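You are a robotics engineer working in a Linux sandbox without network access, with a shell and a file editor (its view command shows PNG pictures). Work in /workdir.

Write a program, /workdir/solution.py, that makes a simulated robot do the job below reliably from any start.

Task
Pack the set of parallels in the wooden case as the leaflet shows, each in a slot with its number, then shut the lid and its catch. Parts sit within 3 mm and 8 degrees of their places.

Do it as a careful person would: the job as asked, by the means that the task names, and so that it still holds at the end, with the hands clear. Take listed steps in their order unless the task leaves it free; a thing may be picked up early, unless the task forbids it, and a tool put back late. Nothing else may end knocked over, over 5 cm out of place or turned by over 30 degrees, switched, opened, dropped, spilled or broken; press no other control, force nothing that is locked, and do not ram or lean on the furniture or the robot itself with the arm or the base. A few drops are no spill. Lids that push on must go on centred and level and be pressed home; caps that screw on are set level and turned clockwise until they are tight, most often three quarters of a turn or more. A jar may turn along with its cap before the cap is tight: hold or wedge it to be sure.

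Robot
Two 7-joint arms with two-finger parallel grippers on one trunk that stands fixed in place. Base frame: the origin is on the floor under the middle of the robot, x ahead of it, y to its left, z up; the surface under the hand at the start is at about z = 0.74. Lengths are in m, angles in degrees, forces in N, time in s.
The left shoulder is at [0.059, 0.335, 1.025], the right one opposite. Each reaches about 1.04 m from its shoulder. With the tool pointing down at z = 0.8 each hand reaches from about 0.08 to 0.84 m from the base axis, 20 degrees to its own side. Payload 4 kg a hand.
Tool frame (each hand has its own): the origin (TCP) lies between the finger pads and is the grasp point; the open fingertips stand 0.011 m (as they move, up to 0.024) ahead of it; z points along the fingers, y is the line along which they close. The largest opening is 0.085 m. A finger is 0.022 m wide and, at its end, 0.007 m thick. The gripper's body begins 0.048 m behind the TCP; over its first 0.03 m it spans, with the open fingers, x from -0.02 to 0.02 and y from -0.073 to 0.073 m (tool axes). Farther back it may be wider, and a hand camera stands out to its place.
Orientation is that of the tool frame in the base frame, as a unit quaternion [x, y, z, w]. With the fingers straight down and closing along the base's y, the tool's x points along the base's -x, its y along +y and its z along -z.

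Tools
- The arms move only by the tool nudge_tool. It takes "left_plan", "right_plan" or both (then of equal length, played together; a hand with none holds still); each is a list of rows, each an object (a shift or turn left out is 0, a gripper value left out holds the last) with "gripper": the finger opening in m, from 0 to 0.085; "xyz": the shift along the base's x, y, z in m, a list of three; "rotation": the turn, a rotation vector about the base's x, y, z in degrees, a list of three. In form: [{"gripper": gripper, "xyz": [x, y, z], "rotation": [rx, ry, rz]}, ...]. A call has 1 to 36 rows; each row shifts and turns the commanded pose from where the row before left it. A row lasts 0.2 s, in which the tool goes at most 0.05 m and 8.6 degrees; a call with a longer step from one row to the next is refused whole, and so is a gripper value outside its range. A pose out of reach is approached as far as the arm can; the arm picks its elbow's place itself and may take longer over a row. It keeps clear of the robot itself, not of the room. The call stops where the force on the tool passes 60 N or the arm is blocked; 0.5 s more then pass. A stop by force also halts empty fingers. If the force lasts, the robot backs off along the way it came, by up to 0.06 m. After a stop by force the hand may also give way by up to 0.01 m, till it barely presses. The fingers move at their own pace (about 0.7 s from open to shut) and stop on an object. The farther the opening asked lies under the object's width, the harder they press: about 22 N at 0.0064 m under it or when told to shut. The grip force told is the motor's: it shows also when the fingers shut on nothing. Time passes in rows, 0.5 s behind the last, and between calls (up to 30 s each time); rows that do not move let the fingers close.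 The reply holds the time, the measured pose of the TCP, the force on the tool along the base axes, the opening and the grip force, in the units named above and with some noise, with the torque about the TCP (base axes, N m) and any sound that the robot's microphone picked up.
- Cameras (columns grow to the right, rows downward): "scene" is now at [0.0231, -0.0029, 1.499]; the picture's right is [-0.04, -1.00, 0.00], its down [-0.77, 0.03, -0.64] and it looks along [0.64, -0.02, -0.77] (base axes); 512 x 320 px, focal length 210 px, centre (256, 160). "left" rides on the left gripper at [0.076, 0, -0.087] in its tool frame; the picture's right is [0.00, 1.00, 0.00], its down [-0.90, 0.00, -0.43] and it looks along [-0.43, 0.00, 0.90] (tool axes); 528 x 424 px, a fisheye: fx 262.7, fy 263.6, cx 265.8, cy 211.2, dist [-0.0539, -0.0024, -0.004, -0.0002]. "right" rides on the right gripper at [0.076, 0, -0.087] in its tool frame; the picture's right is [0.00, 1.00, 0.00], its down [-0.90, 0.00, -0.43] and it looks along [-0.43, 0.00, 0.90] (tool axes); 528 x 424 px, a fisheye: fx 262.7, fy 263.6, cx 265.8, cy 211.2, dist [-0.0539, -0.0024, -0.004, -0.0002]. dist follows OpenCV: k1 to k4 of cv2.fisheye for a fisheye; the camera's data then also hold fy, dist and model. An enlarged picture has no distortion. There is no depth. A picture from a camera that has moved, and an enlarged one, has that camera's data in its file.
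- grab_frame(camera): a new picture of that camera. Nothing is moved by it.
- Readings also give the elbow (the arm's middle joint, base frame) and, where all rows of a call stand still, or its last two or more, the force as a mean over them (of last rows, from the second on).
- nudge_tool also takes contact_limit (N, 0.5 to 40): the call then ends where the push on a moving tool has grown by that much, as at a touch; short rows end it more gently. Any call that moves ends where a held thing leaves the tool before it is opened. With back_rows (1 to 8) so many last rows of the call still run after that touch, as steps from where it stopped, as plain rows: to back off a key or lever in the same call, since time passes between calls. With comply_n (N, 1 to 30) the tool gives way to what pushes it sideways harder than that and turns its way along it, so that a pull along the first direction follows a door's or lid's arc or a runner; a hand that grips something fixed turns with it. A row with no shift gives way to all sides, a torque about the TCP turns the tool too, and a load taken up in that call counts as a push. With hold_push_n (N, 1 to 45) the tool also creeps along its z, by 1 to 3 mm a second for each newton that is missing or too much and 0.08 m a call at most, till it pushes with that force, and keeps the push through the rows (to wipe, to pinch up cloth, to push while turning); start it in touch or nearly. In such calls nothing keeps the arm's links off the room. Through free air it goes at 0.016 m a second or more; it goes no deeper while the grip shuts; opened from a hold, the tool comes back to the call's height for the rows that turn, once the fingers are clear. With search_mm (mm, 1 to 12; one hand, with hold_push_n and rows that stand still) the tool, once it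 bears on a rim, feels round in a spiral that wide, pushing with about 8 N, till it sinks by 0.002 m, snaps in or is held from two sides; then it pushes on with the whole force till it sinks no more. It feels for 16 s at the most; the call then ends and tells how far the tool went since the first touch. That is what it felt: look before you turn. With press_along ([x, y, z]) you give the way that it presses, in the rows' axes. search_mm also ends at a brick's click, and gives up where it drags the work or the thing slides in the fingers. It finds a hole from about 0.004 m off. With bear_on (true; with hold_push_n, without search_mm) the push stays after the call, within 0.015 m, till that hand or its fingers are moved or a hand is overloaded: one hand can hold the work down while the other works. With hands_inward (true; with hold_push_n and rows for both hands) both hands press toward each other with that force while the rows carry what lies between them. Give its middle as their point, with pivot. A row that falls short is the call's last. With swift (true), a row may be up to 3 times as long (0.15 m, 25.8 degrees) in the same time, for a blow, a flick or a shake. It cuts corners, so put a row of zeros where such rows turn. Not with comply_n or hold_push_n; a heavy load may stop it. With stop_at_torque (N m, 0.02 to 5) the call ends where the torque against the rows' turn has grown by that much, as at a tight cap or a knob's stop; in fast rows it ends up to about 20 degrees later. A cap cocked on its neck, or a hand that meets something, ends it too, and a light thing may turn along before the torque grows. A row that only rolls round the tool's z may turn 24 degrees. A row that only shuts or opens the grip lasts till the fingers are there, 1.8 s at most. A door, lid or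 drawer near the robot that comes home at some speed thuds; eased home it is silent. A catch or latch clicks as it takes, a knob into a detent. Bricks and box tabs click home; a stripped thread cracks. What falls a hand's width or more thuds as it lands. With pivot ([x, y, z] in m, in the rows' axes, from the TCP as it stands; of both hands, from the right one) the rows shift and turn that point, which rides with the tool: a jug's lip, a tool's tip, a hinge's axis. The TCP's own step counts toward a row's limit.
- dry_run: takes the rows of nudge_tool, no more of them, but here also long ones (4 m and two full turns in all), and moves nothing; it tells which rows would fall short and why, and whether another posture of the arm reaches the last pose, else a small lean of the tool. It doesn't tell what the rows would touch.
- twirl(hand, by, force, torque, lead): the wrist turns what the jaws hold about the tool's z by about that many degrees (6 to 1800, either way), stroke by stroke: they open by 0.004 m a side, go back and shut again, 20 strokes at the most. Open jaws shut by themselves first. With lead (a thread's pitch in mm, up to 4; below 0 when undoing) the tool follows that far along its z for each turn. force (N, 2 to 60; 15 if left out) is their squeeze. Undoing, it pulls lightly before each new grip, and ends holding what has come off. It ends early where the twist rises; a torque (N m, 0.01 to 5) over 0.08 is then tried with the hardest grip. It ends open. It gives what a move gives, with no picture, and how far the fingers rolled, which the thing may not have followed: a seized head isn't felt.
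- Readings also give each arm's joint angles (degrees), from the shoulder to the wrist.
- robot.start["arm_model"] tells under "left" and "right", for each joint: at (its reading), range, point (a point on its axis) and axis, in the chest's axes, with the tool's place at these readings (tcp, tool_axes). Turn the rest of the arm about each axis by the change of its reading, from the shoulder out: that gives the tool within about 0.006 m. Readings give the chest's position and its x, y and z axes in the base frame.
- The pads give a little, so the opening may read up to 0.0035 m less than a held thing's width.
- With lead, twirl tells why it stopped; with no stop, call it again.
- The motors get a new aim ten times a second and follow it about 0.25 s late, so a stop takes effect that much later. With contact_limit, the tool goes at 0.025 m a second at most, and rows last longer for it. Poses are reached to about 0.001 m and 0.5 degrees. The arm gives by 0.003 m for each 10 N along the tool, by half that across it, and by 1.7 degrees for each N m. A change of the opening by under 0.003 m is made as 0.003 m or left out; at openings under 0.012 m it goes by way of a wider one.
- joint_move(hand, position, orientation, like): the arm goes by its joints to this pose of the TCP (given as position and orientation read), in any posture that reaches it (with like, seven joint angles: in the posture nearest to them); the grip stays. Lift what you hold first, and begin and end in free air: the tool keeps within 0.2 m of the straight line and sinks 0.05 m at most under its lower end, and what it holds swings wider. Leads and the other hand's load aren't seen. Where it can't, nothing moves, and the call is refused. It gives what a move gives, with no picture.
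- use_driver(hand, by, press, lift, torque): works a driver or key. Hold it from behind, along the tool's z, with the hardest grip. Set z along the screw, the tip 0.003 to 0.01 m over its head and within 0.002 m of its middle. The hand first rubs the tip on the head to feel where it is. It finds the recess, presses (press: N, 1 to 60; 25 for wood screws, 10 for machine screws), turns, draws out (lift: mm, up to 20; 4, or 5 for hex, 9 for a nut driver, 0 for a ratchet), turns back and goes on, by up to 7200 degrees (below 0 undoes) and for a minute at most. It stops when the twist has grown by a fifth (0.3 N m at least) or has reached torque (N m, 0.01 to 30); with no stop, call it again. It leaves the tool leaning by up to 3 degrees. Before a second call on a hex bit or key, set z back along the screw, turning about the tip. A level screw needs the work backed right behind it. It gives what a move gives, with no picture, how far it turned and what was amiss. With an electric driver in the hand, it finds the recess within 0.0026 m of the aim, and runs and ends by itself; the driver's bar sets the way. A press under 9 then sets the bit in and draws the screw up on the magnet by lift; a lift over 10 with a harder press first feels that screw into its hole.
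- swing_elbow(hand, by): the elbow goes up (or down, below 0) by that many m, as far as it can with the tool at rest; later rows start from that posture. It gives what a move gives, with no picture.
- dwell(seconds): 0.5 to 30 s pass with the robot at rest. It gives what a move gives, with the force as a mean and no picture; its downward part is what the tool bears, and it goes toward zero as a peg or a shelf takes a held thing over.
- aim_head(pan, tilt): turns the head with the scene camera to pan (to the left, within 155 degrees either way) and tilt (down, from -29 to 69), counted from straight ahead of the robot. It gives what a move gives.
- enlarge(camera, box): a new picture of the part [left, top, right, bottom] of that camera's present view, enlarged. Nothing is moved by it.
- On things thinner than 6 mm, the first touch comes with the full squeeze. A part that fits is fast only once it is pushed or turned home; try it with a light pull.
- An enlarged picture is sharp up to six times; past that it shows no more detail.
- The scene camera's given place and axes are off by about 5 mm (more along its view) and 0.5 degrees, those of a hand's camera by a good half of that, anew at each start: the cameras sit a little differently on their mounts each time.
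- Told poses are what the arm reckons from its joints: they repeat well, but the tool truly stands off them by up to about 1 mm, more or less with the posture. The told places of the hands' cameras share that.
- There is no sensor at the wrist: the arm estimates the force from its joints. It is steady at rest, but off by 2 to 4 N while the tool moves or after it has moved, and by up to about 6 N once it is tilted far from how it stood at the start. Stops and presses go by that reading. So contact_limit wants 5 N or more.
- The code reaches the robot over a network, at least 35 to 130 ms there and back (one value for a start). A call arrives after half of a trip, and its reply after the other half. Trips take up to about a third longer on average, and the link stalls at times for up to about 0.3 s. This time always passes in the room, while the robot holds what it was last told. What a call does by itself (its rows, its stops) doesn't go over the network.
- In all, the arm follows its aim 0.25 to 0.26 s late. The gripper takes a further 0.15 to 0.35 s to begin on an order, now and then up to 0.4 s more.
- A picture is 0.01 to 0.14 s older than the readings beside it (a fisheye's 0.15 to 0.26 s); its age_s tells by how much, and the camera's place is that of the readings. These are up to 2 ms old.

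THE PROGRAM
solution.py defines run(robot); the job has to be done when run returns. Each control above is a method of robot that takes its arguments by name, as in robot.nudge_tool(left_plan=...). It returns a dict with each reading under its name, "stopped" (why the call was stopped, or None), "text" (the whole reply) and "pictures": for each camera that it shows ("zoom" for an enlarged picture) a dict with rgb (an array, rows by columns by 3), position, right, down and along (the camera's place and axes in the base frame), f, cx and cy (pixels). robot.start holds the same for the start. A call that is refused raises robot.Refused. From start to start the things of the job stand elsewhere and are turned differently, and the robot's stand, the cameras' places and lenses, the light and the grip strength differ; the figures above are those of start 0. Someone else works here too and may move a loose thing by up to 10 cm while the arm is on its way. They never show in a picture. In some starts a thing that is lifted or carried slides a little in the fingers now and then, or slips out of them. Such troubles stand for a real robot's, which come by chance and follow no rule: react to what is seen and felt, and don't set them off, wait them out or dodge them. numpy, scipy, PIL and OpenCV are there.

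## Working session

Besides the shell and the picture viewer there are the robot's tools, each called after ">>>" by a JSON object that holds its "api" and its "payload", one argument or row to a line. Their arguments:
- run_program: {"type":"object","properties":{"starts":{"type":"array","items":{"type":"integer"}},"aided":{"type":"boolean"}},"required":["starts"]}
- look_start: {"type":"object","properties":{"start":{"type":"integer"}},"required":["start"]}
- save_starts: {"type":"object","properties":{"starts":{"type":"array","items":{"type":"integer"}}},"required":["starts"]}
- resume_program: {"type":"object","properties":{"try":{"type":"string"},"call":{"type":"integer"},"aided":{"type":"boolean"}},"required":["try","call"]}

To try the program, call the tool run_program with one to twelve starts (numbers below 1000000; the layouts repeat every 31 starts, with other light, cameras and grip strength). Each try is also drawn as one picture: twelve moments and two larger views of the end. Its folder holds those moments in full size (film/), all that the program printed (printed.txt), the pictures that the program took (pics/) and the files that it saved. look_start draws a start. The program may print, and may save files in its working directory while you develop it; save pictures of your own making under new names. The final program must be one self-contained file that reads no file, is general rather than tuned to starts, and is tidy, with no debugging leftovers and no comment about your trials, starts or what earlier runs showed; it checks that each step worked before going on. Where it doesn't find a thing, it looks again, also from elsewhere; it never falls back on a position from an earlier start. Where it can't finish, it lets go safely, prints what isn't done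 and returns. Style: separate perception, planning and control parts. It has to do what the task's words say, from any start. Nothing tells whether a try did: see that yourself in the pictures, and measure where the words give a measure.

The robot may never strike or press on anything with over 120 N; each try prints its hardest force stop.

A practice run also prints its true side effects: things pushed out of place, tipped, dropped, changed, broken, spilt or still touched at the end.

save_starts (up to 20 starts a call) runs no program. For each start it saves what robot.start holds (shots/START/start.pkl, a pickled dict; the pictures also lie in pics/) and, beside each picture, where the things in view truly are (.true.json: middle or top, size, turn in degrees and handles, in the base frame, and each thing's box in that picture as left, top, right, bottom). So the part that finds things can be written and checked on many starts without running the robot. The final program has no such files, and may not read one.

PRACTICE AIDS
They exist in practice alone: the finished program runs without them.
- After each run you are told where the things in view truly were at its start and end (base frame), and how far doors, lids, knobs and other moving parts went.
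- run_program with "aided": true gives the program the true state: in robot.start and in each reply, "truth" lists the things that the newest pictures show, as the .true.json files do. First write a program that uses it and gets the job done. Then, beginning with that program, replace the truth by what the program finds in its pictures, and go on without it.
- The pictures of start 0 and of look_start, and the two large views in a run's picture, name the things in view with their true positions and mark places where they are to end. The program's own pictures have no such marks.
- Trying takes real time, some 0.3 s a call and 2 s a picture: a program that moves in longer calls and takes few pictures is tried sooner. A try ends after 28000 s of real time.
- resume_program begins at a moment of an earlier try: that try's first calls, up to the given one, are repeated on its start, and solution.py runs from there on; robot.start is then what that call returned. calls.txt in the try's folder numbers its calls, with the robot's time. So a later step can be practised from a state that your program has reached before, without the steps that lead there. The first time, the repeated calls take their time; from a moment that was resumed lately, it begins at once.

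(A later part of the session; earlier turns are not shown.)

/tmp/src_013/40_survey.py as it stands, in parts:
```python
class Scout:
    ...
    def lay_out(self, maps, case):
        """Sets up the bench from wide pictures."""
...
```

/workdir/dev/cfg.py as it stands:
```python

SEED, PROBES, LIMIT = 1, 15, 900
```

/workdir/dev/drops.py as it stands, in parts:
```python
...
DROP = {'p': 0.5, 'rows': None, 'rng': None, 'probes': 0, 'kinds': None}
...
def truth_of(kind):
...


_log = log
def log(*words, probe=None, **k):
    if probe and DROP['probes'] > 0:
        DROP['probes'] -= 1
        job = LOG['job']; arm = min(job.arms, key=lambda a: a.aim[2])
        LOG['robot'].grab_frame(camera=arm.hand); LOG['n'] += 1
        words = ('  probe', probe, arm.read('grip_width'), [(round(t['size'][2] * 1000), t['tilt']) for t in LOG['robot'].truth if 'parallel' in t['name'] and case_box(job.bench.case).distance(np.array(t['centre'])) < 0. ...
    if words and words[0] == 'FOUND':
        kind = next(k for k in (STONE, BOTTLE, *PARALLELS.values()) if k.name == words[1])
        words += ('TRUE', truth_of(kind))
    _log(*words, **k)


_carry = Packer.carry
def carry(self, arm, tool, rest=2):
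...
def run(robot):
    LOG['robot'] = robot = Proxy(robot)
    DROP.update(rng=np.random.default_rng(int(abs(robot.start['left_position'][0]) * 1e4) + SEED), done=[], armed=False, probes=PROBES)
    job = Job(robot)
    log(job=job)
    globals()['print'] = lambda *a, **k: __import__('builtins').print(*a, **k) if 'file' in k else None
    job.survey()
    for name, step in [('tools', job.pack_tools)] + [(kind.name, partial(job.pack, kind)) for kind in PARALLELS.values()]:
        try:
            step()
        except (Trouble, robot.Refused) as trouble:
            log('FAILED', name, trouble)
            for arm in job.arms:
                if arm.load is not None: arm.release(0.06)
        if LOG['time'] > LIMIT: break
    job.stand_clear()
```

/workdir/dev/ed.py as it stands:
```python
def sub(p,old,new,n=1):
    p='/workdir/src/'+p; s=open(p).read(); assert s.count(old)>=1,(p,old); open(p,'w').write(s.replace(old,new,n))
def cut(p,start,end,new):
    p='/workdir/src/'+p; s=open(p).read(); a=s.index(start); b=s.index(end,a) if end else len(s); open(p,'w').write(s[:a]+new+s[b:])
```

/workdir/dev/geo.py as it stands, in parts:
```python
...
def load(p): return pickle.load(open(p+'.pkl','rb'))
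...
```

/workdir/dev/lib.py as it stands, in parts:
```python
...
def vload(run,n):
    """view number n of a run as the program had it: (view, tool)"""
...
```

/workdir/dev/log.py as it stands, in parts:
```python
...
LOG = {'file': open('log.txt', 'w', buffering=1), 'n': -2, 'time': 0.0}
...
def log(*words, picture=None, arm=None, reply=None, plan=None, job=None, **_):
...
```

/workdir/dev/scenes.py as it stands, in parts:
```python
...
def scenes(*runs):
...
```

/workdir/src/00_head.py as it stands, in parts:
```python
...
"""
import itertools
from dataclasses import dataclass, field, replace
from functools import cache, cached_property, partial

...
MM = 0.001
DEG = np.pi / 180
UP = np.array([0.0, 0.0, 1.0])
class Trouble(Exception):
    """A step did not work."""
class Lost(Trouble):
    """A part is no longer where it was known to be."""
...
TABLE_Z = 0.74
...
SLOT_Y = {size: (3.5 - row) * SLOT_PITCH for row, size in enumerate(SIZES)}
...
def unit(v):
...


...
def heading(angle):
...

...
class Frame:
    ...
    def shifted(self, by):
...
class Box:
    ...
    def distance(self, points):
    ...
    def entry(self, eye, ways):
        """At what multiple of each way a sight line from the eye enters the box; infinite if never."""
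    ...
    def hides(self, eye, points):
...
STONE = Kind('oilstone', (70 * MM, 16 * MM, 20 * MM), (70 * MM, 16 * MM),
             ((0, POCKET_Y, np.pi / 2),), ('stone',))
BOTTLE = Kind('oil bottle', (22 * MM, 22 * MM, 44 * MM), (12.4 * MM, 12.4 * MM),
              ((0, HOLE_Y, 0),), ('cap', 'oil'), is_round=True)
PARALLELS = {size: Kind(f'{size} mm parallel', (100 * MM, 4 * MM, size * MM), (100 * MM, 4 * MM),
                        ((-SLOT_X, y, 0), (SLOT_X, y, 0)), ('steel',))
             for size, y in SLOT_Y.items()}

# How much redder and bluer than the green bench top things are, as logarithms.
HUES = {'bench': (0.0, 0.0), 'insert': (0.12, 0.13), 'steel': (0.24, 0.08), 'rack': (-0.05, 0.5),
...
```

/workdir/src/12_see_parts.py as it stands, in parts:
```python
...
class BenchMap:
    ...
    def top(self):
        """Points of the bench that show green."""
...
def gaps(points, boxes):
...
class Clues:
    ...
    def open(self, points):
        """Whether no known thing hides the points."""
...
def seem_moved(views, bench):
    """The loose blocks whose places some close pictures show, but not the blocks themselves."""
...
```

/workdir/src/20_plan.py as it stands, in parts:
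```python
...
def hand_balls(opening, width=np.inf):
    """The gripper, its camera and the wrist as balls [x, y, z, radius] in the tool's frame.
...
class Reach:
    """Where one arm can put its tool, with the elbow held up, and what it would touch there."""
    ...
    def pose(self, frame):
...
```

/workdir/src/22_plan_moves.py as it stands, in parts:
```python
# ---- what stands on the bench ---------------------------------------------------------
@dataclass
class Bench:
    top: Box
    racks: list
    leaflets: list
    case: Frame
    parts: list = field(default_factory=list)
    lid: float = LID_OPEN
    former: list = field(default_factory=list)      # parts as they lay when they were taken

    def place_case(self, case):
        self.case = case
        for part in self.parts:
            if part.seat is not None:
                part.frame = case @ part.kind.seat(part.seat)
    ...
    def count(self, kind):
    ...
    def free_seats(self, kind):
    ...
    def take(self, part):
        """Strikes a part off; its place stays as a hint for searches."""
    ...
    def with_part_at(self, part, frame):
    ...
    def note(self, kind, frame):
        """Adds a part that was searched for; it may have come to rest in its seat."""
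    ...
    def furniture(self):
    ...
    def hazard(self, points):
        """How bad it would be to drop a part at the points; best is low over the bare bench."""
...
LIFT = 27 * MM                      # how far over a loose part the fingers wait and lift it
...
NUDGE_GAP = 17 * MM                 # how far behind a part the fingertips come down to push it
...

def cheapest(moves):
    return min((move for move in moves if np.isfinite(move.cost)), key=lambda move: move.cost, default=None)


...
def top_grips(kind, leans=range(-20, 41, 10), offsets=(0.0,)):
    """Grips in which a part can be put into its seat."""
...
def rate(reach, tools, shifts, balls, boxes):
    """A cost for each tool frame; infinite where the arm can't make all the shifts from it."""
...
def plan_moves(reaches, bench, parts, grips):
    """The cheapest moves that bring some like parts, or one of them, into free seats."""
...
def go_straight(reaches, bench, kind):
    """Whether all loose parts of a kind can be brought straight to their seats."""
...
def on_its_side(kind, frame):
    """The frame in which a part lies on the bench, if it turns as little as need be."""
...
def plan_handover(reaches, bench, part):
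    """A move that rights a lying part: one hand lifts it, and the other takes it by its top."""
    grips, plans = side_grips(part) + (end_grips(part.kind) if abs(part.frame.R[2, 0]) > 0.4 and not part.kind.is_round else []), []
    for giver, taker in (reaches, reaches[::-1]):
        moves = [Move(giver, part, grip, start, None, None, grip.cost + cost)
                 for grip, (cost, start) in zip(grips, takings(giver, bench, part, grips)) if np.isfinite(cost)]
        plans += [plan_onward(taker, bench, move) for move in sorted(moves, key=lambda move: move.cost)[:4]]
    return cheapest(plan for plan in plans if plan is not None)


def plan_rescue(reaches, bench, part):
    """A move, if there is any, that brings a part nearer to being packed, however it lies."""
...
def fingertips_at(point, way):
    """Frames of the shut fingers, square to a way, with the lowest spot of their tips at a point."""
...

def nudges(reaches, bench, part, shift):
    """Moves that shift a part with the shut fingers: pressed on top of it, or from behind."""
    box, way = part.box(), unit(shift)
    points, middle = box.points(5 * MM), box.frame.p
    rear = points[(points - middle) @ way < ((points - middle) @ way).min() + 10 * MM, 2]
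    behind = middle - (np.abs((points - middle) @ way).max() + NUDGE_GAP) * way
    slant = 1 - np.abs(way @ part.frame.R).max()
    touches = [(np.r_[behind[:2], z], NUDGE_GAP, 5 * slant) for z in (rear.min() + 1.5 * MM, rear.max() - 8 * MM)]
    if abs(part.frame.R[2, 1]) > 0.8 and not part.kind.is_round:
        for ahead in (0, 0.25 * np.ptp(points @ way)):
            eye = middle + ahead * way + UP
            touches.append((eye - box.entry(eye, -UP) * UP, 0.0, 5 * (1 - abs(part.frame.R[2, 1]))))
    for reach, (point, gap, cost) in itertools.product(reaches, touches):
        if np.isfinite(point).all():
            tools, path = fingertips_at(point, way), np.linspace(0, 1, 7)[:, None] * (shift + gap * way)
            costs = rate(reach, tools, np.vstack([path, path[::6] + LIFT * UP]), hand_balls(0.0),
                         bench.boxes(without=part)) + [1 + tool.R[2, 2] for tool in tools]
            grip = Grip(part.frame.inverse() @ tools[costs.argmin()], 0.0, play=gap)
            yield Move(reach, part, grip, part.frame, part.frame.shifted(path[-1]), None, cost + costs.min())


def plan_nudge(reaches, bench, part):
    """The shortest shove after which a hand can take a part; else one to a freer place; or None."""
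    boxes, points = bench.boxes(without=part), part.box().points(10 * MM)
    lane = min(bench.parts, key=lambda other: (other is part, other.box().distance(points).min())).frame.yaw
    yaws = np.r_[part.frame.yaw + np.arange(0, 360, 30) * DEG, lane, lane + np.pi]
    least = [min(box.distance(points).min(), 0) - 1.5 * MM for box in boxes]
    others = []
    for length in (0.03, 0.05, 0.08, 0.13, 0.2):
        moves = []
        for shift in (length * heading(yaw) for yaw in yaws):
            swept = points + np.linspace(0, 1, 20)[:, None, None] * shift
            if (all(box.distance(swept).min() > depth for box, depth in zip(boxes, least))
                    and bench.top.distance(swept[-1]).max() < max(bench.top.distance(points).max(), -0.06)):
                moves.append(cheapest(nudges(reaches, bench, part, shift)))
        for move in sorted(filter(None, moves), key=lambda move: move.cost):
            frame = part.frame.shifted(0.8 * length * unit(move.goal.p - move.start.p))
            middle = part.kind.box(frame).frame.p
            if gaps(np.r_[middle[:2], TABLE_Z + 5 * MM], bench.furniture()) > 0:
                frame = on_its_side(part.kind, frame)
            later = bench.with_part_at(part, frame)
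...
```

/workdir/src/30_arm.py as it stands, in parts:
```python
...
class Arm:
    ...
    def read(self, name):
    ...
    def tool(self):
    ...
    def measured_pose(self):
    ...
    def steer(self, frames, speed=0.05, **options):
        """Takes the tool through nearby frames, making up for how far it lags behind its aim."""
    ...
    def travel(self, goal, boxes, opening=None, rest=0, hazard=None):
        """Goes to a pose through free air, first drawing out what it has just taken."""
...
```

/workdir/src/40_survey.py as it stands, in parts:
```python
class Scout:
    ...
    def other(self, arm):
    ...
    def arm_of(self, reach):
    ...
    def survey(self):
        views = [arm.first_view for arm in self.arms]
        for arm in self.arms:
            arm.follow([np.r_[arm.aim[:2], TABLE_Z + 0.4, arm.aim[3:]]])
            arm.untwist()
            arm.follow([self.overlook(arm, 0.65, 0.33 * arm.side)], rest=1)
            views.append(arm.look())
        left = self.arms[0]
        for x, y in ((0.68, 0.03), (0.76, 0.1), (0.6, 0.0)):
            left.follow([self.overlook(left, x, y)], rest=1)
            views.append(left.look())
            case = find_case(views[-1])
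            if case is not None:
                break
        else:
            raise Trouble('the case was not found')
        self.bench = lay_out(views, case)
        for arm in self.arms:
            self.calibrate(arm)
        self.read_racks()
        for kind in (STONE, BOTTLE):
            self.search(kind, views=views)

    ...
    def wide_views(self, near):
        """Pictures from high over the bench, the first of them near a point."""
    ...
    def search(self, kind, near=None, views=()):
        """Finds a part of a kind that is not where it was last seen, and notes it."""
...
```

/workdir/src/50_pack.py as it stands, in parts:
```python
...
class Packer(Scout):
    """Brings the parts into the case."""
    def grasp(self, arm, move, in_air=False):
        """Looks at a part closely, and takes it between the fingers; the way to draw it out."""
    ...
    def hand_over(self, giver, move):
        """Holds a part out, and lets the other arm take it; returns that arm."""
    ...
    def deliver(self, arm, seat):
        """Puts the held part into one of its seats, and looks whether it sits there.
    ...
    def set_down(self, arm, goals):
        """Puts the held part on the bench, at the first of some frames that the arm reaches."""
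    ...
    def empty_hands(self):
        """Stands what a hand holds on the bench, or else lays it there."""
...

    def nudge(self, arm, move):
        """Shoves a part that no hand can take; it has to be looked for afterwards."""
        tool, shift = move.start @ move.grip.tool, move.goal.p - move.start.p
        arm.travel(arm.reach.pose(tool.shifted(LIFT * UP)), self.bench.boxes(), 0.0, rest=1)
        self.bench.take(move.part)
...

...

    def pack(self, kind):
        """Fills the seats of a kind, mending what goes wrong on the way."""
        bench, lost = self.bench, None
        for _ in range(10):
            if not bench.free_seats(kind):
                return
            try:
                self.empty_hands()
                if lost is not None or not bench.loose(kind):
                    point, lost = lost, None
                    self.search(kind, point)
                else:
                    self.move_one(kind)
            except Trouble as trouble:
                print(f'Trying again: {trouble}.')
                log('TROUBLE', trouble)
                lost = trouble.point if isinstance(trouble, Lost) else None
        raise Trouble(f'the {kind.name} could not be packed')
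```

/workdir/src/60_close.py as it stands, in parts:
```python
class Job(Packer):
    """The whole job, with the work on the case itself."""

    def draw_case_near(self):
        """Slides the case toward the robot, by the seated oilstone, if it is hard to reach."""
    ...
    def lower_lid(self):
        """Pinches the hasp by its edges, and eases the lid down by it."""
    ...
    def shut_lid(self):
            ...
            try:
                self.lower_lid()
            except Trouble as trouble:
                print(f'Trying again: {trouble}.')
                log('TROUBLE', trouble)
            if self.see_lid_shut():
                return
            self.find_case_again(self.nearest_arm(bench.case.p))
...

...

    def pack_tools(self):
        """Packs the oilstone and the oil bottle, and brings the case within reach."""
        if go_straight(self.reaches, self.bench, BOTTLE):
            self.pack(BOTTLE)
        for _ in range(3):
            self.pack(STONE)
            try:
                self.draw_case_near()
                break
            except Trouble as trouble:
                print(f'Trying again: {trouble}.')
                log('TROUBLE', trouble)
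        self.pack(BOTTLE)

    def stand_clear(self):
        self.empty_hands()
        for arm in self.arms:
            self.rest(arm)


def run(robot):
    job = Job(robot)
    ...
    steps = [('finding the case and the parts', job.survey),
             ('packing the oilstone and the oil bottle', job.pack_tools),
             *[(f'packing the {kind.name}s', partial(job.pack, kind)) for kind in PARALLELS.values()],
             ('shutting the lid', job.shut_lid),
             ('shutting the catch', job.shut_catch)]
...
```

```bash
cd /workdir; cat > /tmp/e2.py <<'EOF'
exec(open('/workdir/dev/ed.py').read())
p='22_plan_moves.py'
sub(p, '''def cheapest(moves):
    return min((move for move in moves if np.isfinite(move.cost)), key=lambda move: move.cost, default=None)
''', '''@dataclass
class Nudge:
    reach: Reach
    part: Part
    tool: Frame                     # where the shut fingers come down
    shift: np.ndarray
    on_top: bool                    # whether they press on the part, or push it from behind
    cost: float


def cheapest(moves):
    usable = [move for move in moves if move is not None and np.isfinite(move.cost)]
    return min(usable, key=lambda move: move.cost, default=None)
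''')
sub(p, "    return cheapest(plan for plan in plans if plan is not None)", "    return cheapest(plans)")
cut(p, 'def nudges(', None, '''def nudges(reaches, bench, part, shift):
    """Ways to shift a part with the shut fingers."""
    box, way, flatness = part.box(), unit(shift), abs(part.frame.R[2, 1])
    points, middle = box.points(5 * MM), box.frame.p
    ahead = (points - middle) @ way
    rear, behind = points[ahead < ahead.min() + 10 * MM, 2], middle + (ahead.min() - NUDGE_GAP) * way
    touches = [(np.r_[behind[:2], z], False, 1 - np.abs(way @ part.frame.R).max())
               for z in (rear.min() + 1.5 * MM, rear.max() - 8 * MM)]
    if flatness > 0.8 and not part.kind.is_round:
        eyes = middle + UP + np.outer([0, 0.4 * ahead.max()], way)
        touches += [(eye - box.entry(eye, -UP) * UP, True, 1 - flatness) for eye in eyes if box.hides(eye, eye - 2 * UP)]
    for reach, (point, on_top, slant) in itertools.product(reaches, touches):
        tools, path = fingertips_at(point, way), np.linspace(0 * way, shift + (not on_top) * NUDGE_GAP * way, 7)
        costs = rate(reach, tools, np.vstack([path, path[::6] + LIFT * UP]), hand_balls(0.0),
                     bench.boxes(without=part)) + [1 + tool.R[2, 2] + 5 * slant for tool in tools]
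        yield Nudge(reach, part, tools[costs.argmin()], path[-1], on_top, costs.min())


def plan_nudge(reaches, bench, part):
    """The shortest shove after which a hand can take a part; else one to a freer place; or None."""
    boxes, points = bench.boxes(without=part), part.box().points(10 * MM)
    lane = min(bench.parts, key=lambda other: (other is part, other.box().distance(points).min())).frame.yaw
    yaws = np.r_[part.frame.yaw + np.arange(0, 360, 30) * DEG, lane, lane + np.pi]

    def slides(shift):
        swept = points + np.linspace(0, 1, 20)[:, None, None] * shift
        return (all(box.distance(swept).min() > min(box.distance(points).min(), 0) - 1.5 * MM for box in boxes)
                and bench.top.distance(swept[-1]).max() < max(bench.top.distance(points).max(), -0.06))

    others = []
    for length in (0.03, 0.05, 0.08, 0.13, 0.2):
        shoves = [cheapest(nudges(reaches, bench, part, shift))
                  for shift in (length * heading(yaw) for yaw in yaws) if slides(shift)]
        for shove in sorted(filter(None, shoves), key=lambda shove: shove.cost):
            frame = part.frame.shifted(0.8 * length * unit(shove.shift))
            middle = part.kind.box(frame).frame.p
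            if gaps(np.r_[middle[:2], TABLE_Z + 5 * MM], bench.furniture()) > 0:
                frame = on_its_side(part.kind, frame)
            later = bench.with_part_at(part, frame)
            if plan_rescue(reaches, later, later.parts[-1]):
                return shove
            others.append(replace(shove, cost=bench.hazard(middle)))
    return cheapest(shove for shove in others if shove.cost < bench.hazard(part.box().frame.p))


def plan_next(reaches, bench, kind):
    """Moves, any of which may be the next, toward packing a kind; stray parts come first."""
    loose = bench.loose(kind)
    for parts in [[part] for part in loose if part.astray] + [[part for part in loose if not part.astray]]:
        upright = [part for part in parts if part.frame.R[2, 2] > np.cos(55 * DEG)]
        moves = (upright and plan_moves(reaches, bench, upright, top_grips(kind))
                 or list(filter(None, (plan_rescue(reaches, bench, part) for part in parts))))
        if moves:
            return moves
    return list(filter(None, (plan_nudge(reaches, bench, part) for part in loose)))


''')
p='50_pack.py'
cut(p, '    def nudge(', None, '''    def shove(self, arm, nudge):
        """Shifts a part that no hand can take; it has to be looked for afterwards."""
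        arm.travel(arm.reach.pose(nudge.tool.shifted(LIFT * UP)), self.bench.boxes(), 0.0, rest=1)
        self.bench.take(nudge.part)
        if nudge.on_top:
            arm.steer([nudge.tool.shifted(-3 * MM * UP)], contact_limit=5)
            arm.shift(nudge.shift, 0.03, hold_push_n=8, press_along=(-UP).tolist())
            arm.aim = arm.measured_pose()
        elif arm.steer([nudge.tool], rest=1, contact_limit=6):
            arm.shift(nudge.shift, 0.03, contact_limit=8)
        gone = arm.tool.p - nudge.tool.p
        log('PUSH', 'drag' if nudge.on_top else 'behind', (nudge.shift / MM).round(), 'tool z', nudge.tool.R[:, 2].round(2), 'went', (gone / MM).round(), arm.read('wrist_force'))
        arm.shift(LIFT * UP)
        raise Lost(nudge.part.kind, nudge.part.box().frame.p + 0.8 * gone, 'had to be pushed')

    def move_one(self, kind):
        """Takes a loose part of a kind to its seat, or else to a better place on the bench."""
        bench, moves = self.bench, plan_next(self.reaches, self.bench, kind)
        if not moves:
            part = bench.loose(kind)[-1]
            bench.take(part)
            raise Lost(kind, part.box().frame.p, 'is out of reach')
        busy = min(self.arms, key=lambda arm: np.linalg.norm(arm.aim[:2] - bench.case.p[:2]))
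        move = max(moves, key=lambda move: move.reach is busy.reach)
        arm = self.arm_of(move.reach)
        if isinstance(move, Nudge):
            return self.shove(arm, move)
        arm.way_out = self.grasp(arm, move)
        if move.onward is not None:
            self.deliver(self.hand_over(arm, move), move.onward.seat)
        elif move.seat is not None:
            self.deliver(arm, move.seat)
        else:
            self.set_down(arm, [move.goal])

    def pack(self, kind, patience=4):
        """Fills the seats of a kind, mending what goes wrong unless the same goes wrong too often."""
        bench, lost, troubles = self.bench, None, []
        for _ in range(30):
            if not bench.free_seats(kind):
                return
            try:
                self.empty_hands()
                if lost is not None or not bench.loose(kind):
                    point, lost = lost, None
                    self.search(kind, point)
                else:
                    self.move_one(kind)
            except Trouble as trouble:
                troubles.append(str(trouble))
                log('TROUBLE', trouble)
                lost = trouble.point if isinstance(trouble, Lost) and trouble.kind is kind else None
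                if troubles.count(str(trouble)) >= patience and lost is None or troubles.count(str(trouble)) > patience:
                    raise
                print(f'Trying again: {trouble}.')
        raise Trouble(f'the {kind.name} could not be packed')


''')
EOF
python3 /tmp/e2.py && dev/build.sh dev/log.py
```

```text
2536 solution.py
ATTR? arm shape 1079
```

```bash
cd /workdir; cat > /tmp/e3.py <<'EOF'
exec(open('/workdir/dev/ed.py').read())
p='50_pack.py'
cut(p, '    def pack(self, kind', None, '''    def pack(self, kind):
        """Fills the seats of a kind, mending what goes wrong unless the same goes wrong too often."""
        bench, lost, troubles = self.bench, None, []
        for _ in range(30):
            if not bench.free_seats(kind):
                return
            if lost is None and max(map(troubles.count, troubles), default=0) >= 3:
                break
            try:
                self.empty_hands()
                last, lost = lost, None
                if last is not None:
                    self.search(last.kind, last.point)
                elif bench.loose(kind):
                    self.move_one(kind)
                else:
                    self.search(kind)
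            except Trouble as trouble:
                print(f'Trouble: {trouble}.')
                log('TROUBLE', trouble)
                troubles.append(str(trouble))
                lost = trouble if isinstance(trouble, Lost) else None
        raise Trouble(f'the {kind.name} could not be packed')


''')
p='60_close.py'
sub(p, 'class Job(Packer):', '''@contextmanager
def attempt():
    """Lets the work go on after a step that did not work."""
    try:
        yield
    except Trouble as trouble:
        print(f'Trouble: {trouble}.')
        log('TROUBLE', trouble)


class Job(Packer):''')
sub(p, '''            try:
                self.lower_lid()
            except Trouble as trouble:
                print(f'Trying again: {trouble}.')
                log('TROUBLE', trouble)
''', '''            with attempt():
                self.lower_lid()
''')
cut(p, '    def pack_tools(', '    def stand_clear', '''    def pack_tools(self):
        """Packs the oilstone and the oil bottle, and brings the case within reach."""
        if go_straight(self.reaches, self.bench, BOTTLE):
            with attempt():
                self.pack(BOTTLE)
        for _ in range(3):
            with attempt():
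                self.pack(STONE)
                self.draw_case_near()
                return self.pack(BOTTLE)

    def pack_parallels(self):
        """Packs them from the tallest on; a part that can't be had waits till the others are gone."""
        for kind in [*PARALLELS.values(), *KINDS, *KINDS]:
            with attempt():
                self.pack(kind)
        left = [kind.name for kind in KINDS if self.bench.free_seats(kind)]
        if left:
            raise Trouble(f'there is an empty place for: {", ".join(left)}')

''')
sub(p, '''             *[(f'packing the {kind.name}s', partial(job.pack, kind)) for kind in PARALLELS.values()],
''', '''             ('packing the parts', job.pack_parallels),
''')
sub(p, "('packing the oilstone and the oil bottle', job.pack_tools),", "('packing the oilstone and the oil bottle', job.pack_tools),")
sub('00_head.py', 'import itertools\n', 'import itertools\nfrom contextlib import contextmanager\n')
sub('00_head.py', '''             for size, y in SLOT_Y.items()}
''', '''             for size, y in SLOT_Y.items()}
KINDS = (STONE, BOTTLE, *PARALLELS.values())
''')
sub('40_survey.py', '''        self.bench = lay_out(views, case)
        for arm in self.arms:
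''', '''        self.bench = lay_out(views, case)
        for view in itertools.takewhile(lambda _: len(self.bench.racks) < 2, self.wide_views(case.p)):
            views.append(view)
            self.bench = lay_out(views, case)
        for arm in self.arms:
''')
EOF
python3 /tmp/e3.py; grep -n "takewhile" src/*
```

```text
src/40_survey.py:76:        for view in itertools.takewhile(lambda _: len(self.bench.racks) < 2, self.wide_views(case.p)):
```

```bash
cd /workdir; cat > /tmp/e4.py <<'EOF'
exec(open('/workdir/dev/ed.py').read())
sub('40_survey.py', '''        for view in itertools.takewhile(lambda _: len(self.bench.racks) < 2, self.wide_views(case.p)):
            views.append(view)
            self.bench = lay_out(views, case)
''', '''        for view in self.wide_views(case.p) if len(self.bench.racks) < 2 else ():
            views.append(view)
            self.bench = lay_out(views, case)
            if len(self.bench.racks) > 1:
                break
''')
EOF
python3 /tmp/e4.py; sed -i 's/\bKINDS\b/ALL_KINDS/g' src/*.py
python3 - <<'EOF'
s=open('/workdir/dev/drops.py').read()
a=s.index("_log = log"); b=s.index("_carry = Packer.carry")
s=s[:a]+'''_log = log
def log(*words, found=None, rate=None, **k):
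    if rate is not None: DROP.setdefault('rates', []).append(round(float(rate), 2))
    if words and words[0] == 'FOUND':
        kind = next(k for k in ALL_KINDS if k.name == words[1])
        for p in found:
            ts = sorted(truth_of(p.kind), key=lambda t: np.linalg.norm(p.box().frame.p - t[0]))[:1]
            err = ts and np.linalg.norm(p.box().frame.p - ts[0][0]) / MM
            words += (f'[{p.kind.name[:2]} z{p.frame.R[2].round(1).tolist()}' + (f' e{err:.1f}]' if ts else ']'),)
        words += (DROP.pop('rates', ''), 'TRUE', truth_of(kind))
    _log(*words, **k)


'''+s[b:]
s=s.replace('''    for name, step in [('tools', job.pack_tools)] + [(kind.name, partial(job.pack, kind)) for kind in PARALLELS.values()]:
''','''    for name, step in [('tools', job.pack_tools)] + [(kind.name, partial(job.pack, kind)) for kind in [*PARALLELS.values(), *ALL_KINDS]]:
''')
s=s.replace("        if LOG['time'] > LIMIT: break\n","        if LOG['time'] > LIMIT: DROP['p'] = 0\n        if LOG['time'] > LIMIT + 500: break\n")
open('/workdir/dev/drops.py','w').write(s)
EOF
echo "SEED, PROBES, LIMIT = 2, 0, 900" > dev/cfg.py; dev/build.sh dev/log.py dev/drops.py dev/cfg.py
cat > dev/p3.py <<'EOF'
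# plans on recorded search scenes: p3.py part parts RUN [start:view..]
exec(open('/workdir/dev/scenes.py').read().split("if __name__")[0])
import os
REACHES=[Reach([0.059,0.335,1.025]),Reach([0.059,-0.335,1.025])]
part,parts=int(sys.argv[1]),int(sys.argv[2]); only=sys.argv[4:]
for i,(run,ns,kind,near,truth) in enumerate(scenes(sys.argv[3])):
    name=f'{run[9:]}:{ns[-1]}'
    if i%parts!=part or kind is BOTTLE or (only and name not in only): continue
    f=f'/tmp/bench_{run}_{ns[-1]}.pkl'
    if os.path.exists(f): b=pickle.load(open(f,'rb')); [setattr(p,'kind',KINDS[p.kind.name]) for p in b.parts+b.former]
    else:
        views=[vload(run,n)[0] for n in ns]; b=views[-1].bench
        first=next(v for v in (vload(run,n)[0] for n in range(10,20)) if v.bench and len(v.bench.parts)>10).bench
        b.former=[p for p in first.parts if all(np.linalg.norm(p.frame.p-q.frame.p)>0.003 for q in b.parts)]
        for p in seem_moved(views,b): b.take(p)
        for p in iter(partial(find_block,views,b),None): b.note(p.kind,p.frame)
        pickle.dump(b,open(f,'wb'))
    for p in [p for p in b.loose(kind) if p.astray]:
        t0=time.time(); m=plan_rescue(REACHES,b,p) or plan_nudge(REACHES,b,p)
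        what='NONE' if m is None else f'nudge {"top" if m.on_top else "behind"} {(m.shift/MM).round()[:2]} lean {np.arccos(-m.tool.R[2,2])/DEG:.0f}' if isinstance(m,Nudge) else 'over' if m.onward else 'relay' if m.seat is None else 'seat'
        print(name,kind.name[:2],p.frame.R[2].round(1),what,f'{time.time()-t0:.0f}s',flush=True)
EOF
export OMP_NUM_THREADS=1; (timeout 550 python3 dev/p3.py 0 2 019 > /tmp/o1 2>&1 & timeout 550 python3 dev/p3.py 1 2 019 > /tmp/o2 2>&1; wait); cat /tmp/o1 /tmp/o2 | sort -V | sed 's/  */ /g' | paste - - | cut -c1-220
```

```text
2655 solution.py
ATTR? arm shape 1081
0:28 46 [ 0. 1. -0.] over 1s	0:33 46 [ 0. -1. -0.] over 1s
0:46 46 [-0. -1. -0.] nudge top [-111. -68.] lean 40 3s	0:51 42 [ 0. -0. 1.] seat 0s
0:70 38 [ 0. -1. 0.] nudge top [-79. -11.] lean 55 3s	0:75 38 [ 0. -1. -0.] over 2s
0:98 34 [-0. 1. -0.] over 1s	0:134 34 [ 0. -1. -0.] over 2s
0:146 34 [ 0. -0. 1.] seat 0s	0:156 34 [-0. 1. 0.] over 2s
5:29 oi [ 0. -0. 1.] seat 0s	5:41 46 [0. 0. 1.] seat 0s
5:53 46 [1. 0. 0.] over 1s	5:58 46 [ 1. -0. -0.] over 1s
5:85 34 [0.2 0. 1. ] seat 0s	5:101 34 [-0.2 -0. 1. ] seat 0s
5:114 30 [ 0. -1. 0.1] over 1s	5:119 30 [0. 1. 0.] nudge top [ 1. 30.] lean 20 2s
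5:128 26 [-0. -0. 1.] seat 0s	5:137 22 [ 0. -0. 1.] seat 0s
5:150 18 [-0. 0. 1.] seat 0s	7:44 46 [ 0. -0. 1.] seat 0s
7:49 46 [-0. 1. -0.] nudge top [ 0. 30.] lean 20 3s	7:54 46 [ 0. -1. 0.] nudge top [ 0. 30.] lean 20 3s
16:29 oi [0. 0. 1.] seat 0s	21:27 46 [0. 1. 0.] over 1s
21:32 46 [-0. 1. -0.] over 1s	21:37 46 [-0. 1. -0.] over 1s
21:55 38 [0. 0.3 1. ] seat 0s	21:60 38 [0. 0.3 1. ] nudge behind [ 0. -47.] lean 20 3s
21:65 38 [0. 1. 0.] NONE 4s	21:70 38 [-0. -0.2 1. ] seat 0s
21:75 34 [-0. 0. 1.] seat 0s	21:140 26 [ 0. -1. -0.] nudge top [ -83. -100.] lean 20 8s
21:145 26 [ 0.3 -0.9 -0.2] over 1s	27:44 46 [ 0. -1. -0.] over 1s
27:64 42 [ 0. -1. -0.] nudge top [-62. -50.] lean 40 16s	27:69 42 [ 0. -0.9 0.4] over 1s
27:74 42 [-0. 1. 0.] over 1s	27:79 42 [-0. -1. -0.] over 1s
27:108 26 [ 0. -1. -0.] over 2s	
```

>>> {"api": "run_program", "payload": {
  "starts": [0,5,7,16,21,27],
  "aided": true
}}

```text
start 0: the program ran to its end; ended at 1403 s after 594 calls; force stops 0; side effects: none; picture: runs/021_start0/film.png
truly, at the start (base frame, m): wooden case middle [0.636, 0.026, 0.754], turned -177.0 degrees; steel parallel middle [0.536, 0.295, 0.76], turned -90.0 degrees; steel parallel middle [0.568, 0.295, 0.756], turned -90.0 degrees; steel parallel middle [0.6, 0.295, 0.766], turned -90.0 degrees; steel parallel middle [0.632, 0.295, 0.758], turned -90.0 degrees; steel parallel middle [0.664, 0.295, 0.764], turned -90.0 degrees; steel parallel middle [0.696, 0.295, 0.77], turned -90.0 degrees; steel parallel middle [0.728, 0.295, 0.762], turned -90.0 degrees; steel parallel middle [0.76, 0.295, 0.768], turned -90.0 degrees; steel parallel middle [0.536, -0.245, 0.758], turned -90.0 degrees; steel parallel middle [0.568, -0.245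, 0.762], turned -90.0 degrees; steel parallel middle [0.6, -0.245, 0.756], turned -90.0 degrees; steel parallel middle [0.632, -0.245, 0.768], turned -90.0 degrees; steel parallel middle [0.664, -0.245, 0.76], turned -90.0 degrees; steel parallel middle [0.696, -0.245, 0.766], turned -90.0 degrees; steel parallel middle [0.728, -0.245, 0.77], turned -90.0 degrees
truly, at the end (base frame, m): wooden case middle [0.636, 0.026, 0.754], turned -177.0 degrees; steel parallel middle [0.71, 0.06, 0.773], turned 3.0 degrees; steel parallel middle [0.708, 0.104, 0.769], turned 2.0 degrees; steel parallel middle [0.711, -0.006, 0.779], turned -177.0 degrees; steel parallel middle [0.709, 0.082, 0.771], turned 2.0 degrees; steel parallel middle [0.564, 0.008, 0.777], turned -177.0 degrees; steel parallel middle [0.567, -0.059, 0.783], turned 3.0 degrees; steel parallel middle [0.711, 0.036, 0.775], turned 3.0 degrees; steel parallel middle [0.712, -0.028, 0.781], turned -177.0 degrees; steel parallel middle [0.56, 0.097, 0.769], turned -178.0 degrees; steel parallel middle [0.566, -0.035, 0.781], turned 3.0 degrees; steel parallel middle [0.565, -0.013, 0.779], turned 3.0 degrees; steel parallel middle [0.715, -0.05, 0.783], turned -177.0 degrees; steel parallel middle [0.71, -0.185, 0.742], turned 172.0 degrees; oil phial middle [0.64, -0.028, 0.782], turned 148.0 degrees; deburring stone middle [0.636, 0.051, 0.77], turned 3.0 degrees

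start 5: the program ran to its end; ended at 1329 s after 584 calls; force stops 0; side effects: none; picture: runs/021_start5/film.png
truly, at the start (base frame, m): wooden case middle [0.692, 0.086, 0.754], turned 178.0 degrees; steel parallel middle [0.536, 0.345, 0.76], turned -90.0 degrees; steel parallel middle [0.568, 0.345, 0.756], turned -90.0 degrees; steel parallel middle [0.6, 0.345, 0.766], turned -90.0 degrees; steel parallel middle [0.632, 0.345, 0.758], turned -90.0 degrees; steel parallel middle [0.664, 0.345, 0.764], turned -90.0 degrees; steel parallel middle [0.696, 0.345, 0.77], turned -90.0 degrees; steel parallel middle [0.728, 0.345, 0.762], turned -90.0 degrees; steel parallel middle [0.76, 0.345, 0.768], turned -90.0 degrees; steel parallel middle [0.536, -0.195, 0.758], turned -90.0 degrees; steel parallel middle [0.568, -0.195, 0.762], turned -90.0 degrees; steel parallel middle [0.6, -0.195, 0.756], turned -90.0 degrees; steel parallel middle [0.632, -0.195, 0.768], turned -90.0 degrees; steel parallel middle [0.664, -0.195, 0.76], turned -90.0 degrees; steel parallel middle [0.696, -0.195, 0.766], turned -90.0 degrees; steel parallel middle [0.728, -0.195, 0.77], turned -90.0 degrees
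truly, at the end (base frame, m): wooden case middle [0.692, 0.086, 0.754], turned 178.0 degrees; steel parallel middle [0.767, 0.113, 0.773], turned 178.0 degrees; steel parallel middle [0.768, 0.158, 0.769], turned 178.0 degrees; steel parallel middle [0.766, 0.048, 0.779], turned 179.0 degrees; steel parallel middle [0.768, 0.136, 0.771], turned 178.0 degrees; steel parallel middle [0.617, 0.074, 0.777], turned -2.0 degrees; steel parallel middle [0.764, 0.002, 0.783], turned 178.0 degrees; steel parallel middle [0.766, 0.092, 0.775], turned 178.0 degrees; steel parallel middle [0.615, 0.03, 0.781], turned 178.0 degrees; steel parallel middle [0.62, 0.141, 0.771], turned 178.0 degrees; steel parallel middle [0.619, 0.096, 0.775], turned 178.0 degrees; steel parallel middle [0.621, 0.163, 0.769], turned 178.0 degrees; steel parallel middle [0.765, 0.024, 0.781], turned 178.0 degrees; steel parallel middle [0.619, 0.118, 0.773], turned 178.0 degrees; steel parallel middle [0.618, 0.052, 0.779], turned -2.0 degrees; steel parallel middle [0.616, 0.006, 0.783], turned 178.0 degrees

start 7: the program ran to its end; ended at 1468 s after 538 calls; force stops 0; side effects: none; picture: runs/021_start7/film.png
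truly, at the start (base frame, m): wooden case middle [0.62, 0.006, 0.754], turned -12.0 degrees; steel parallel middle [0.486, 0.295, 0.76], turned -90.0 degrees; steel parallel middle [0.518, 0.295, 0.756], turned -90.0 degrees; steel parallel middle [0.55, 0.295, 0.766], turned -90.0 degrees; steel parallel middle [0.582, 0.295, 0.758], turned -90.0 degrees; steel parallel middle [0.614, 0.295, 0.764], turned -90.0 degrees; steel parallel middle [0.646, 0.295, 0.77], turned -90.0 degrees; steel parallel middle [0.678, 0.295, 0.762], turned -90.0 degrees; steel parallel middle [0.71, 0.295, 0.768], turned -90.0 degrees; steel parallel middle [0.486, -0.245, 0.758], turned -90.0 degrees; steel parallel middle [0.518, -0.245, 0.762], turned -90.0 degrees; steel parallel middle [0.55, -0.245, 0.756], turned -90.0 degrees; steel parallel middle [0.582, -0.245, 0.768], turned -90.0 degrees; steel parallel middle [0.614, -0.245, 0.76], turned -90.0 degrees; steel parallel middle [0.646, -0.245, 0.766], turned -90.0 degrees; steel parallel middle [0.678, -0.245, 0.77], turned -90.0 degrees
truly, at the end (base frame, m): wooden case middle [0.621, 0.006, 0.754], turned -12.0 degrees; steel parallel middle [0.484, 0.295, 0.76], turned -90.0 degrees; steel parallel middle [0.518, 0.295, 0.756], turned -90.0 degrees; steel parallel middle [0.698, -0.002, 0.774], turned -13.0 degrees; steel parallel middle [0.582, 0.295, 0.758], turned -90.0 degrees; steel parallel middle [0.551, 0.034, 0.777], turned 168.0 degrees; steel parallel middle [0.724, 0.014, 0.77], turned -16.0 degrees; steel parallel middle [0.547, 0.012, 0.775], turned -12.0 degrees; steel parallel middle [0.706, 0.049, 0.781], turned -12.0 degrees; steel parallel middle [0.486, -0.245, 0.758], turned -90.0 degrees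; steel parallel middle [0.688, -0.055, 0.77], turned 165.0 degrees; steel parallel middle [0.55, -0.245, 0.756], turned -90.0 degrees; steel parallel middle [0.56, 0.077, 0.781], turned 168.0 degrees; steel parallel middle [0.614, -0.245, 0.76], turned -90.0 degrees; steel parallel middle [0.556, 0.055, 0.779], turned 168.0 degrees; steel parallel middle [0.565, 0.101, 0.783], turned 168.0 degrees

start 16: the program ran to its end; ended at 1437 s after 610 calls; force stops 0; side effects: para on the floor; picture: runs/021_start16/film.png
truly, at the start (base frame, m): wooden case middle [0.629, -0.021, 0.754], turned -25.0 degrees; steel parallel middle [0.486, 0.295, 0.76], turned -90.0 degrees; steel parallel middle [0.518, 0.295, 0.756], turned -90.0 degrees; steel parallel middle [0.55, 0.295, 0.766], turned -90.0 degrees; steel parallel middle [0.582, 0.295, 0.758], turned -90.0 degrees; steel parallel middle [0.614, 0.295, 0.764], turned -90.0 degrees; steel parallel middle [0.646, 0.295, 0.77], turned -90.0 degrees; steel parallel middle [0.678, 0.295, 0.762], turned -90.0 degrees; steel parallel middle [0.71, 0.295, 0.768], turned -90.0 degrees; steel parallel middle [0.486, -0.245, 0.758], turned -90.0 degrees; steel parallel middle [0.518, -0.245, 0.762], turned -90.0 degrees; steel parallel middle [0.55, -0.245, 0.756], turned -90.0 degrees; steel parallel middle [0.582, -0.245, 0.768], turned -90.0 degrees; steel parallel middle [0.614, -0.245, 0.76], turned -90.0 degrees; steel parallel middle [0.646, -0.245, 0.766], turned -90.0 degrees; steel parallel middle [0.678, -0.245, 0.77], turned -90.0 degrees
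truly, at the end (base frame, m): wooden case middle [0.629, -0.021, 0.754], turned -25.0 degrees; steel parallel middle [0.486, 0.295, 0.76], turned -90.0 degrees; steel parallel middle [0.518, 0.295, 0.756], turned -90.0 degrees; steel parallel middle [0.712, -0.021, 0.779], turned -25.0 degrees; steel parallel middle [0.582, 0.295, 0.758], turned -90.0 degrees; steel parallel middle [0.569, 0.023, 0.777], turned 155.0 degrees; steel parallel middle [0.005, 0.421, 0.023], turned 147.0 degrees; steel parallel middle [0.559, 0.002, 0.775], turned -25.0 degrees; steel parallel middle [0.587, 0.062, 0.781], turned -25.0 degrees; steel parallel middle [0.486, -0.245, 0.758], turned -90.0 degrees; steel parallel middle [0.693, -0.061, 0.775], turned -25.0 degrees; steel parallel middle [0.551, -0.245, 0.756], turned -90.0 degrees; steel parallel middle [0.722, 0.001, 0.781], turned 155.0 degrees; steel parallel middle [0.614, -0.245, 0.76], turned -90.0 degrees; steel parallel middle [0.578, 0.042, 0.779], turned 155.0 degrees; steel parallel middle [0.596, 0.082, 0.783], turned 155.0 degrees

start 21: the program ran to its end; ended at 1049 s after 523 calls; force stops 0; side effects: none; picture: runs/021_start21/film.png
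truly, at the start (base frame, m): wooden case middle [0.578, 0.048, 0.754], turned 175.0 degrees; steel parallel middle [0.486, 0.295, 0.76], turned -90.0 degrees; steel parallel middle [0.518, 0.295, 0.756], turned -90.0 degrees; steel parallel middle [0.55, 0.295, 0.766], turned -90.0 degrees; steel parallel middle [0.582, 0.295, 0.758], turned -90.0 degrees; steel parallel middle [0.614, 0.295, 0.764], turned -90.0 degrees; steel parallel middle [0.646, 0.295, 0.77], turned -90.0 degrees; steel parallel middle [0.678, 0.295, 0.762], turned -90.0 degrees; steel parallel middle [0.71, 0.295, 0.768], turned -90.0 degrees; steel parallel middle [0.486, -0.245, 0.758], turned -90.0 degrees; steel parallel middle [0.518, -0.245, 0.762], turned -90.0 degrees; steel parallel middle [0.55, -0.245, 0.756], turned -90.0 degrees; steel parallel middle [0.582, -0.245, 0.768], turned -90.0 degrees; steel parallel middle [0.614, -0.245, 0.76], turned -90.0 degrees; steel parallel middle [0.646, -0.245, 0.766], turned -90.0 degrees; steel parallel middle [0.678, -0.245, 0.77], turned -90.0 degrees
truly, at the end (base frame, m): wooden case middle [0.578, 0.048, 0.754], turned 175.0 degrees; steel parallel middle [0.655, 0.072, 0.773], turned -5.0 degrees; steel parallel middle [0.659, 0.116, 0.769], turned -5.0 degrees; steel parallel middle [0.502, 0.019, 0.779], turned -5.0 degrees; steel parallel middle [0.657, 0.094, 0.771], turned -5.0 degrees; steel parallel middle [0.651, 0.028, 0.777], turned -5.0 degrees; steel parallel middle [0.646, -0.037, 0.783], turned -5.0 degrees; steel parallel middle [0.506, 0.063, 0.775], turned -5.0 degrees; steel parallel middle [0.5, -0.005, 0.781], turned -5.0 degrees; steel parallel middle [0.509, 0.107, 0.771], turned 175.0 degrees; steel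 parallel middle [0.653, 0.05, 0.775], turned 175.0 degrees; steel parallel middle [0.511, 0.129, 0.769], turned 175.0 degrees; steel parallel middle [0.647, -0.018, 0.781], turned -5.0 degrees; steel parallel middle [0.507, 0.085, 0.773], turned -5.0 degrees; steel parallel middle [0.649, 0.007, 0.779], turned 175.0 degrees; steel parallel middle [0.498, -0.027, 0.783], turned -5.0 degrees

start 27: the program ran to its end; ended at 1350 s after 572 calls; force stops 0; side effects: none; picture: runs/021_start27/film.png
truly, at the start (base frame, m): wooden case middle [0.653, 0.096, 0.754], turned 160.0 degrees; steel parallel middle [0.486, 0.345, 0.76], turned -90.0 degrees; steel parallel middle [0.518, 0.345, 0.756], turned -90.0 degrees; steel parallel middle [0.55, 0.345, 0.766], turned -90.0 degrees; steel parallel middle [0.582, 0.345, 0.758], turned -90.0 degrees; steel parallel middle [0.614, 0.345, 0.764], turned -90.0 degrees; steel parallel middle [0.646, 0.345, 0.77], turned -90.0 degrees; steel parallel middle [0.678, 0.345, 0.762], turned -90.0 degrees; steel parallel middle [0.71, 0.345, 0.768], turned -90.0 degrees; steel parallel middle [0.486, -0.195, 0.758], turned -90.0 degrees; steel parallel middle [0.518, -0.195, 0.762], turned -90.0 degrees; steel parallel middle [0.55, -0.195, 0.756], turned -90.0 degrees; steel parallel middle [0.582, -0.195, 0.768], turned -90.0 degrees; steel parallel middle [0.614, -0.195, 0.76], turned -90.0 degrees; steel parallel middle [0.646, -0.195, 0.766], turned -90.0 degrees; steel parallel middle [0.678, -0.195, 0.77], turned -90.0 degrees
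truly, at the end (base frame, m): wooden case middle [0.653, 0.096, 0.754], turned 160.0 degrees; steel parallel middle [0.733, 0.1, 0.773], turned 160.0 degrees; steel parallel middle [0.748, 0.141, 0.769], turned 160.0 degrees; steel parallel middle [0.572, 0.088, 0.779], turned 160.0 degrees; steel parallel middle [0.602, 0.171, 0.771], turned 160.0 degrees; steel parallel middle [0.58, 0.109, 0.777], turned 160.0 degrees; steel parallel middle [0.696, -0.004, 0.783], turned 160.0 degrees; steel parallel middle [0.587, 0.128, 0.775], turned 160.0 degrees; steel parallel middle [0.564, 0.065, 0.781], turned 160.0 degrees; steel parallel middle [0.741, 0.12, 0.771], turned -20.0 degrees; steel parallel middle [0.552, 0.032, 0.775], turned -20.0 degrees; steel parallel middle [0.61, 0.192, 0.769], turned -20.0 degrees; steel parallel middle [0.704, 0.017, 0.781], turned -20.0 degrees; steel parallel middle [0.595, 0.15, 0.773], turned 160.0 degrees; steel parallel middle [0.71, 0.035, 0.779], turned 160.0 degrees; steel parallel middle [0.558, 0.049, 0.783], turned -20.0 degrees
```

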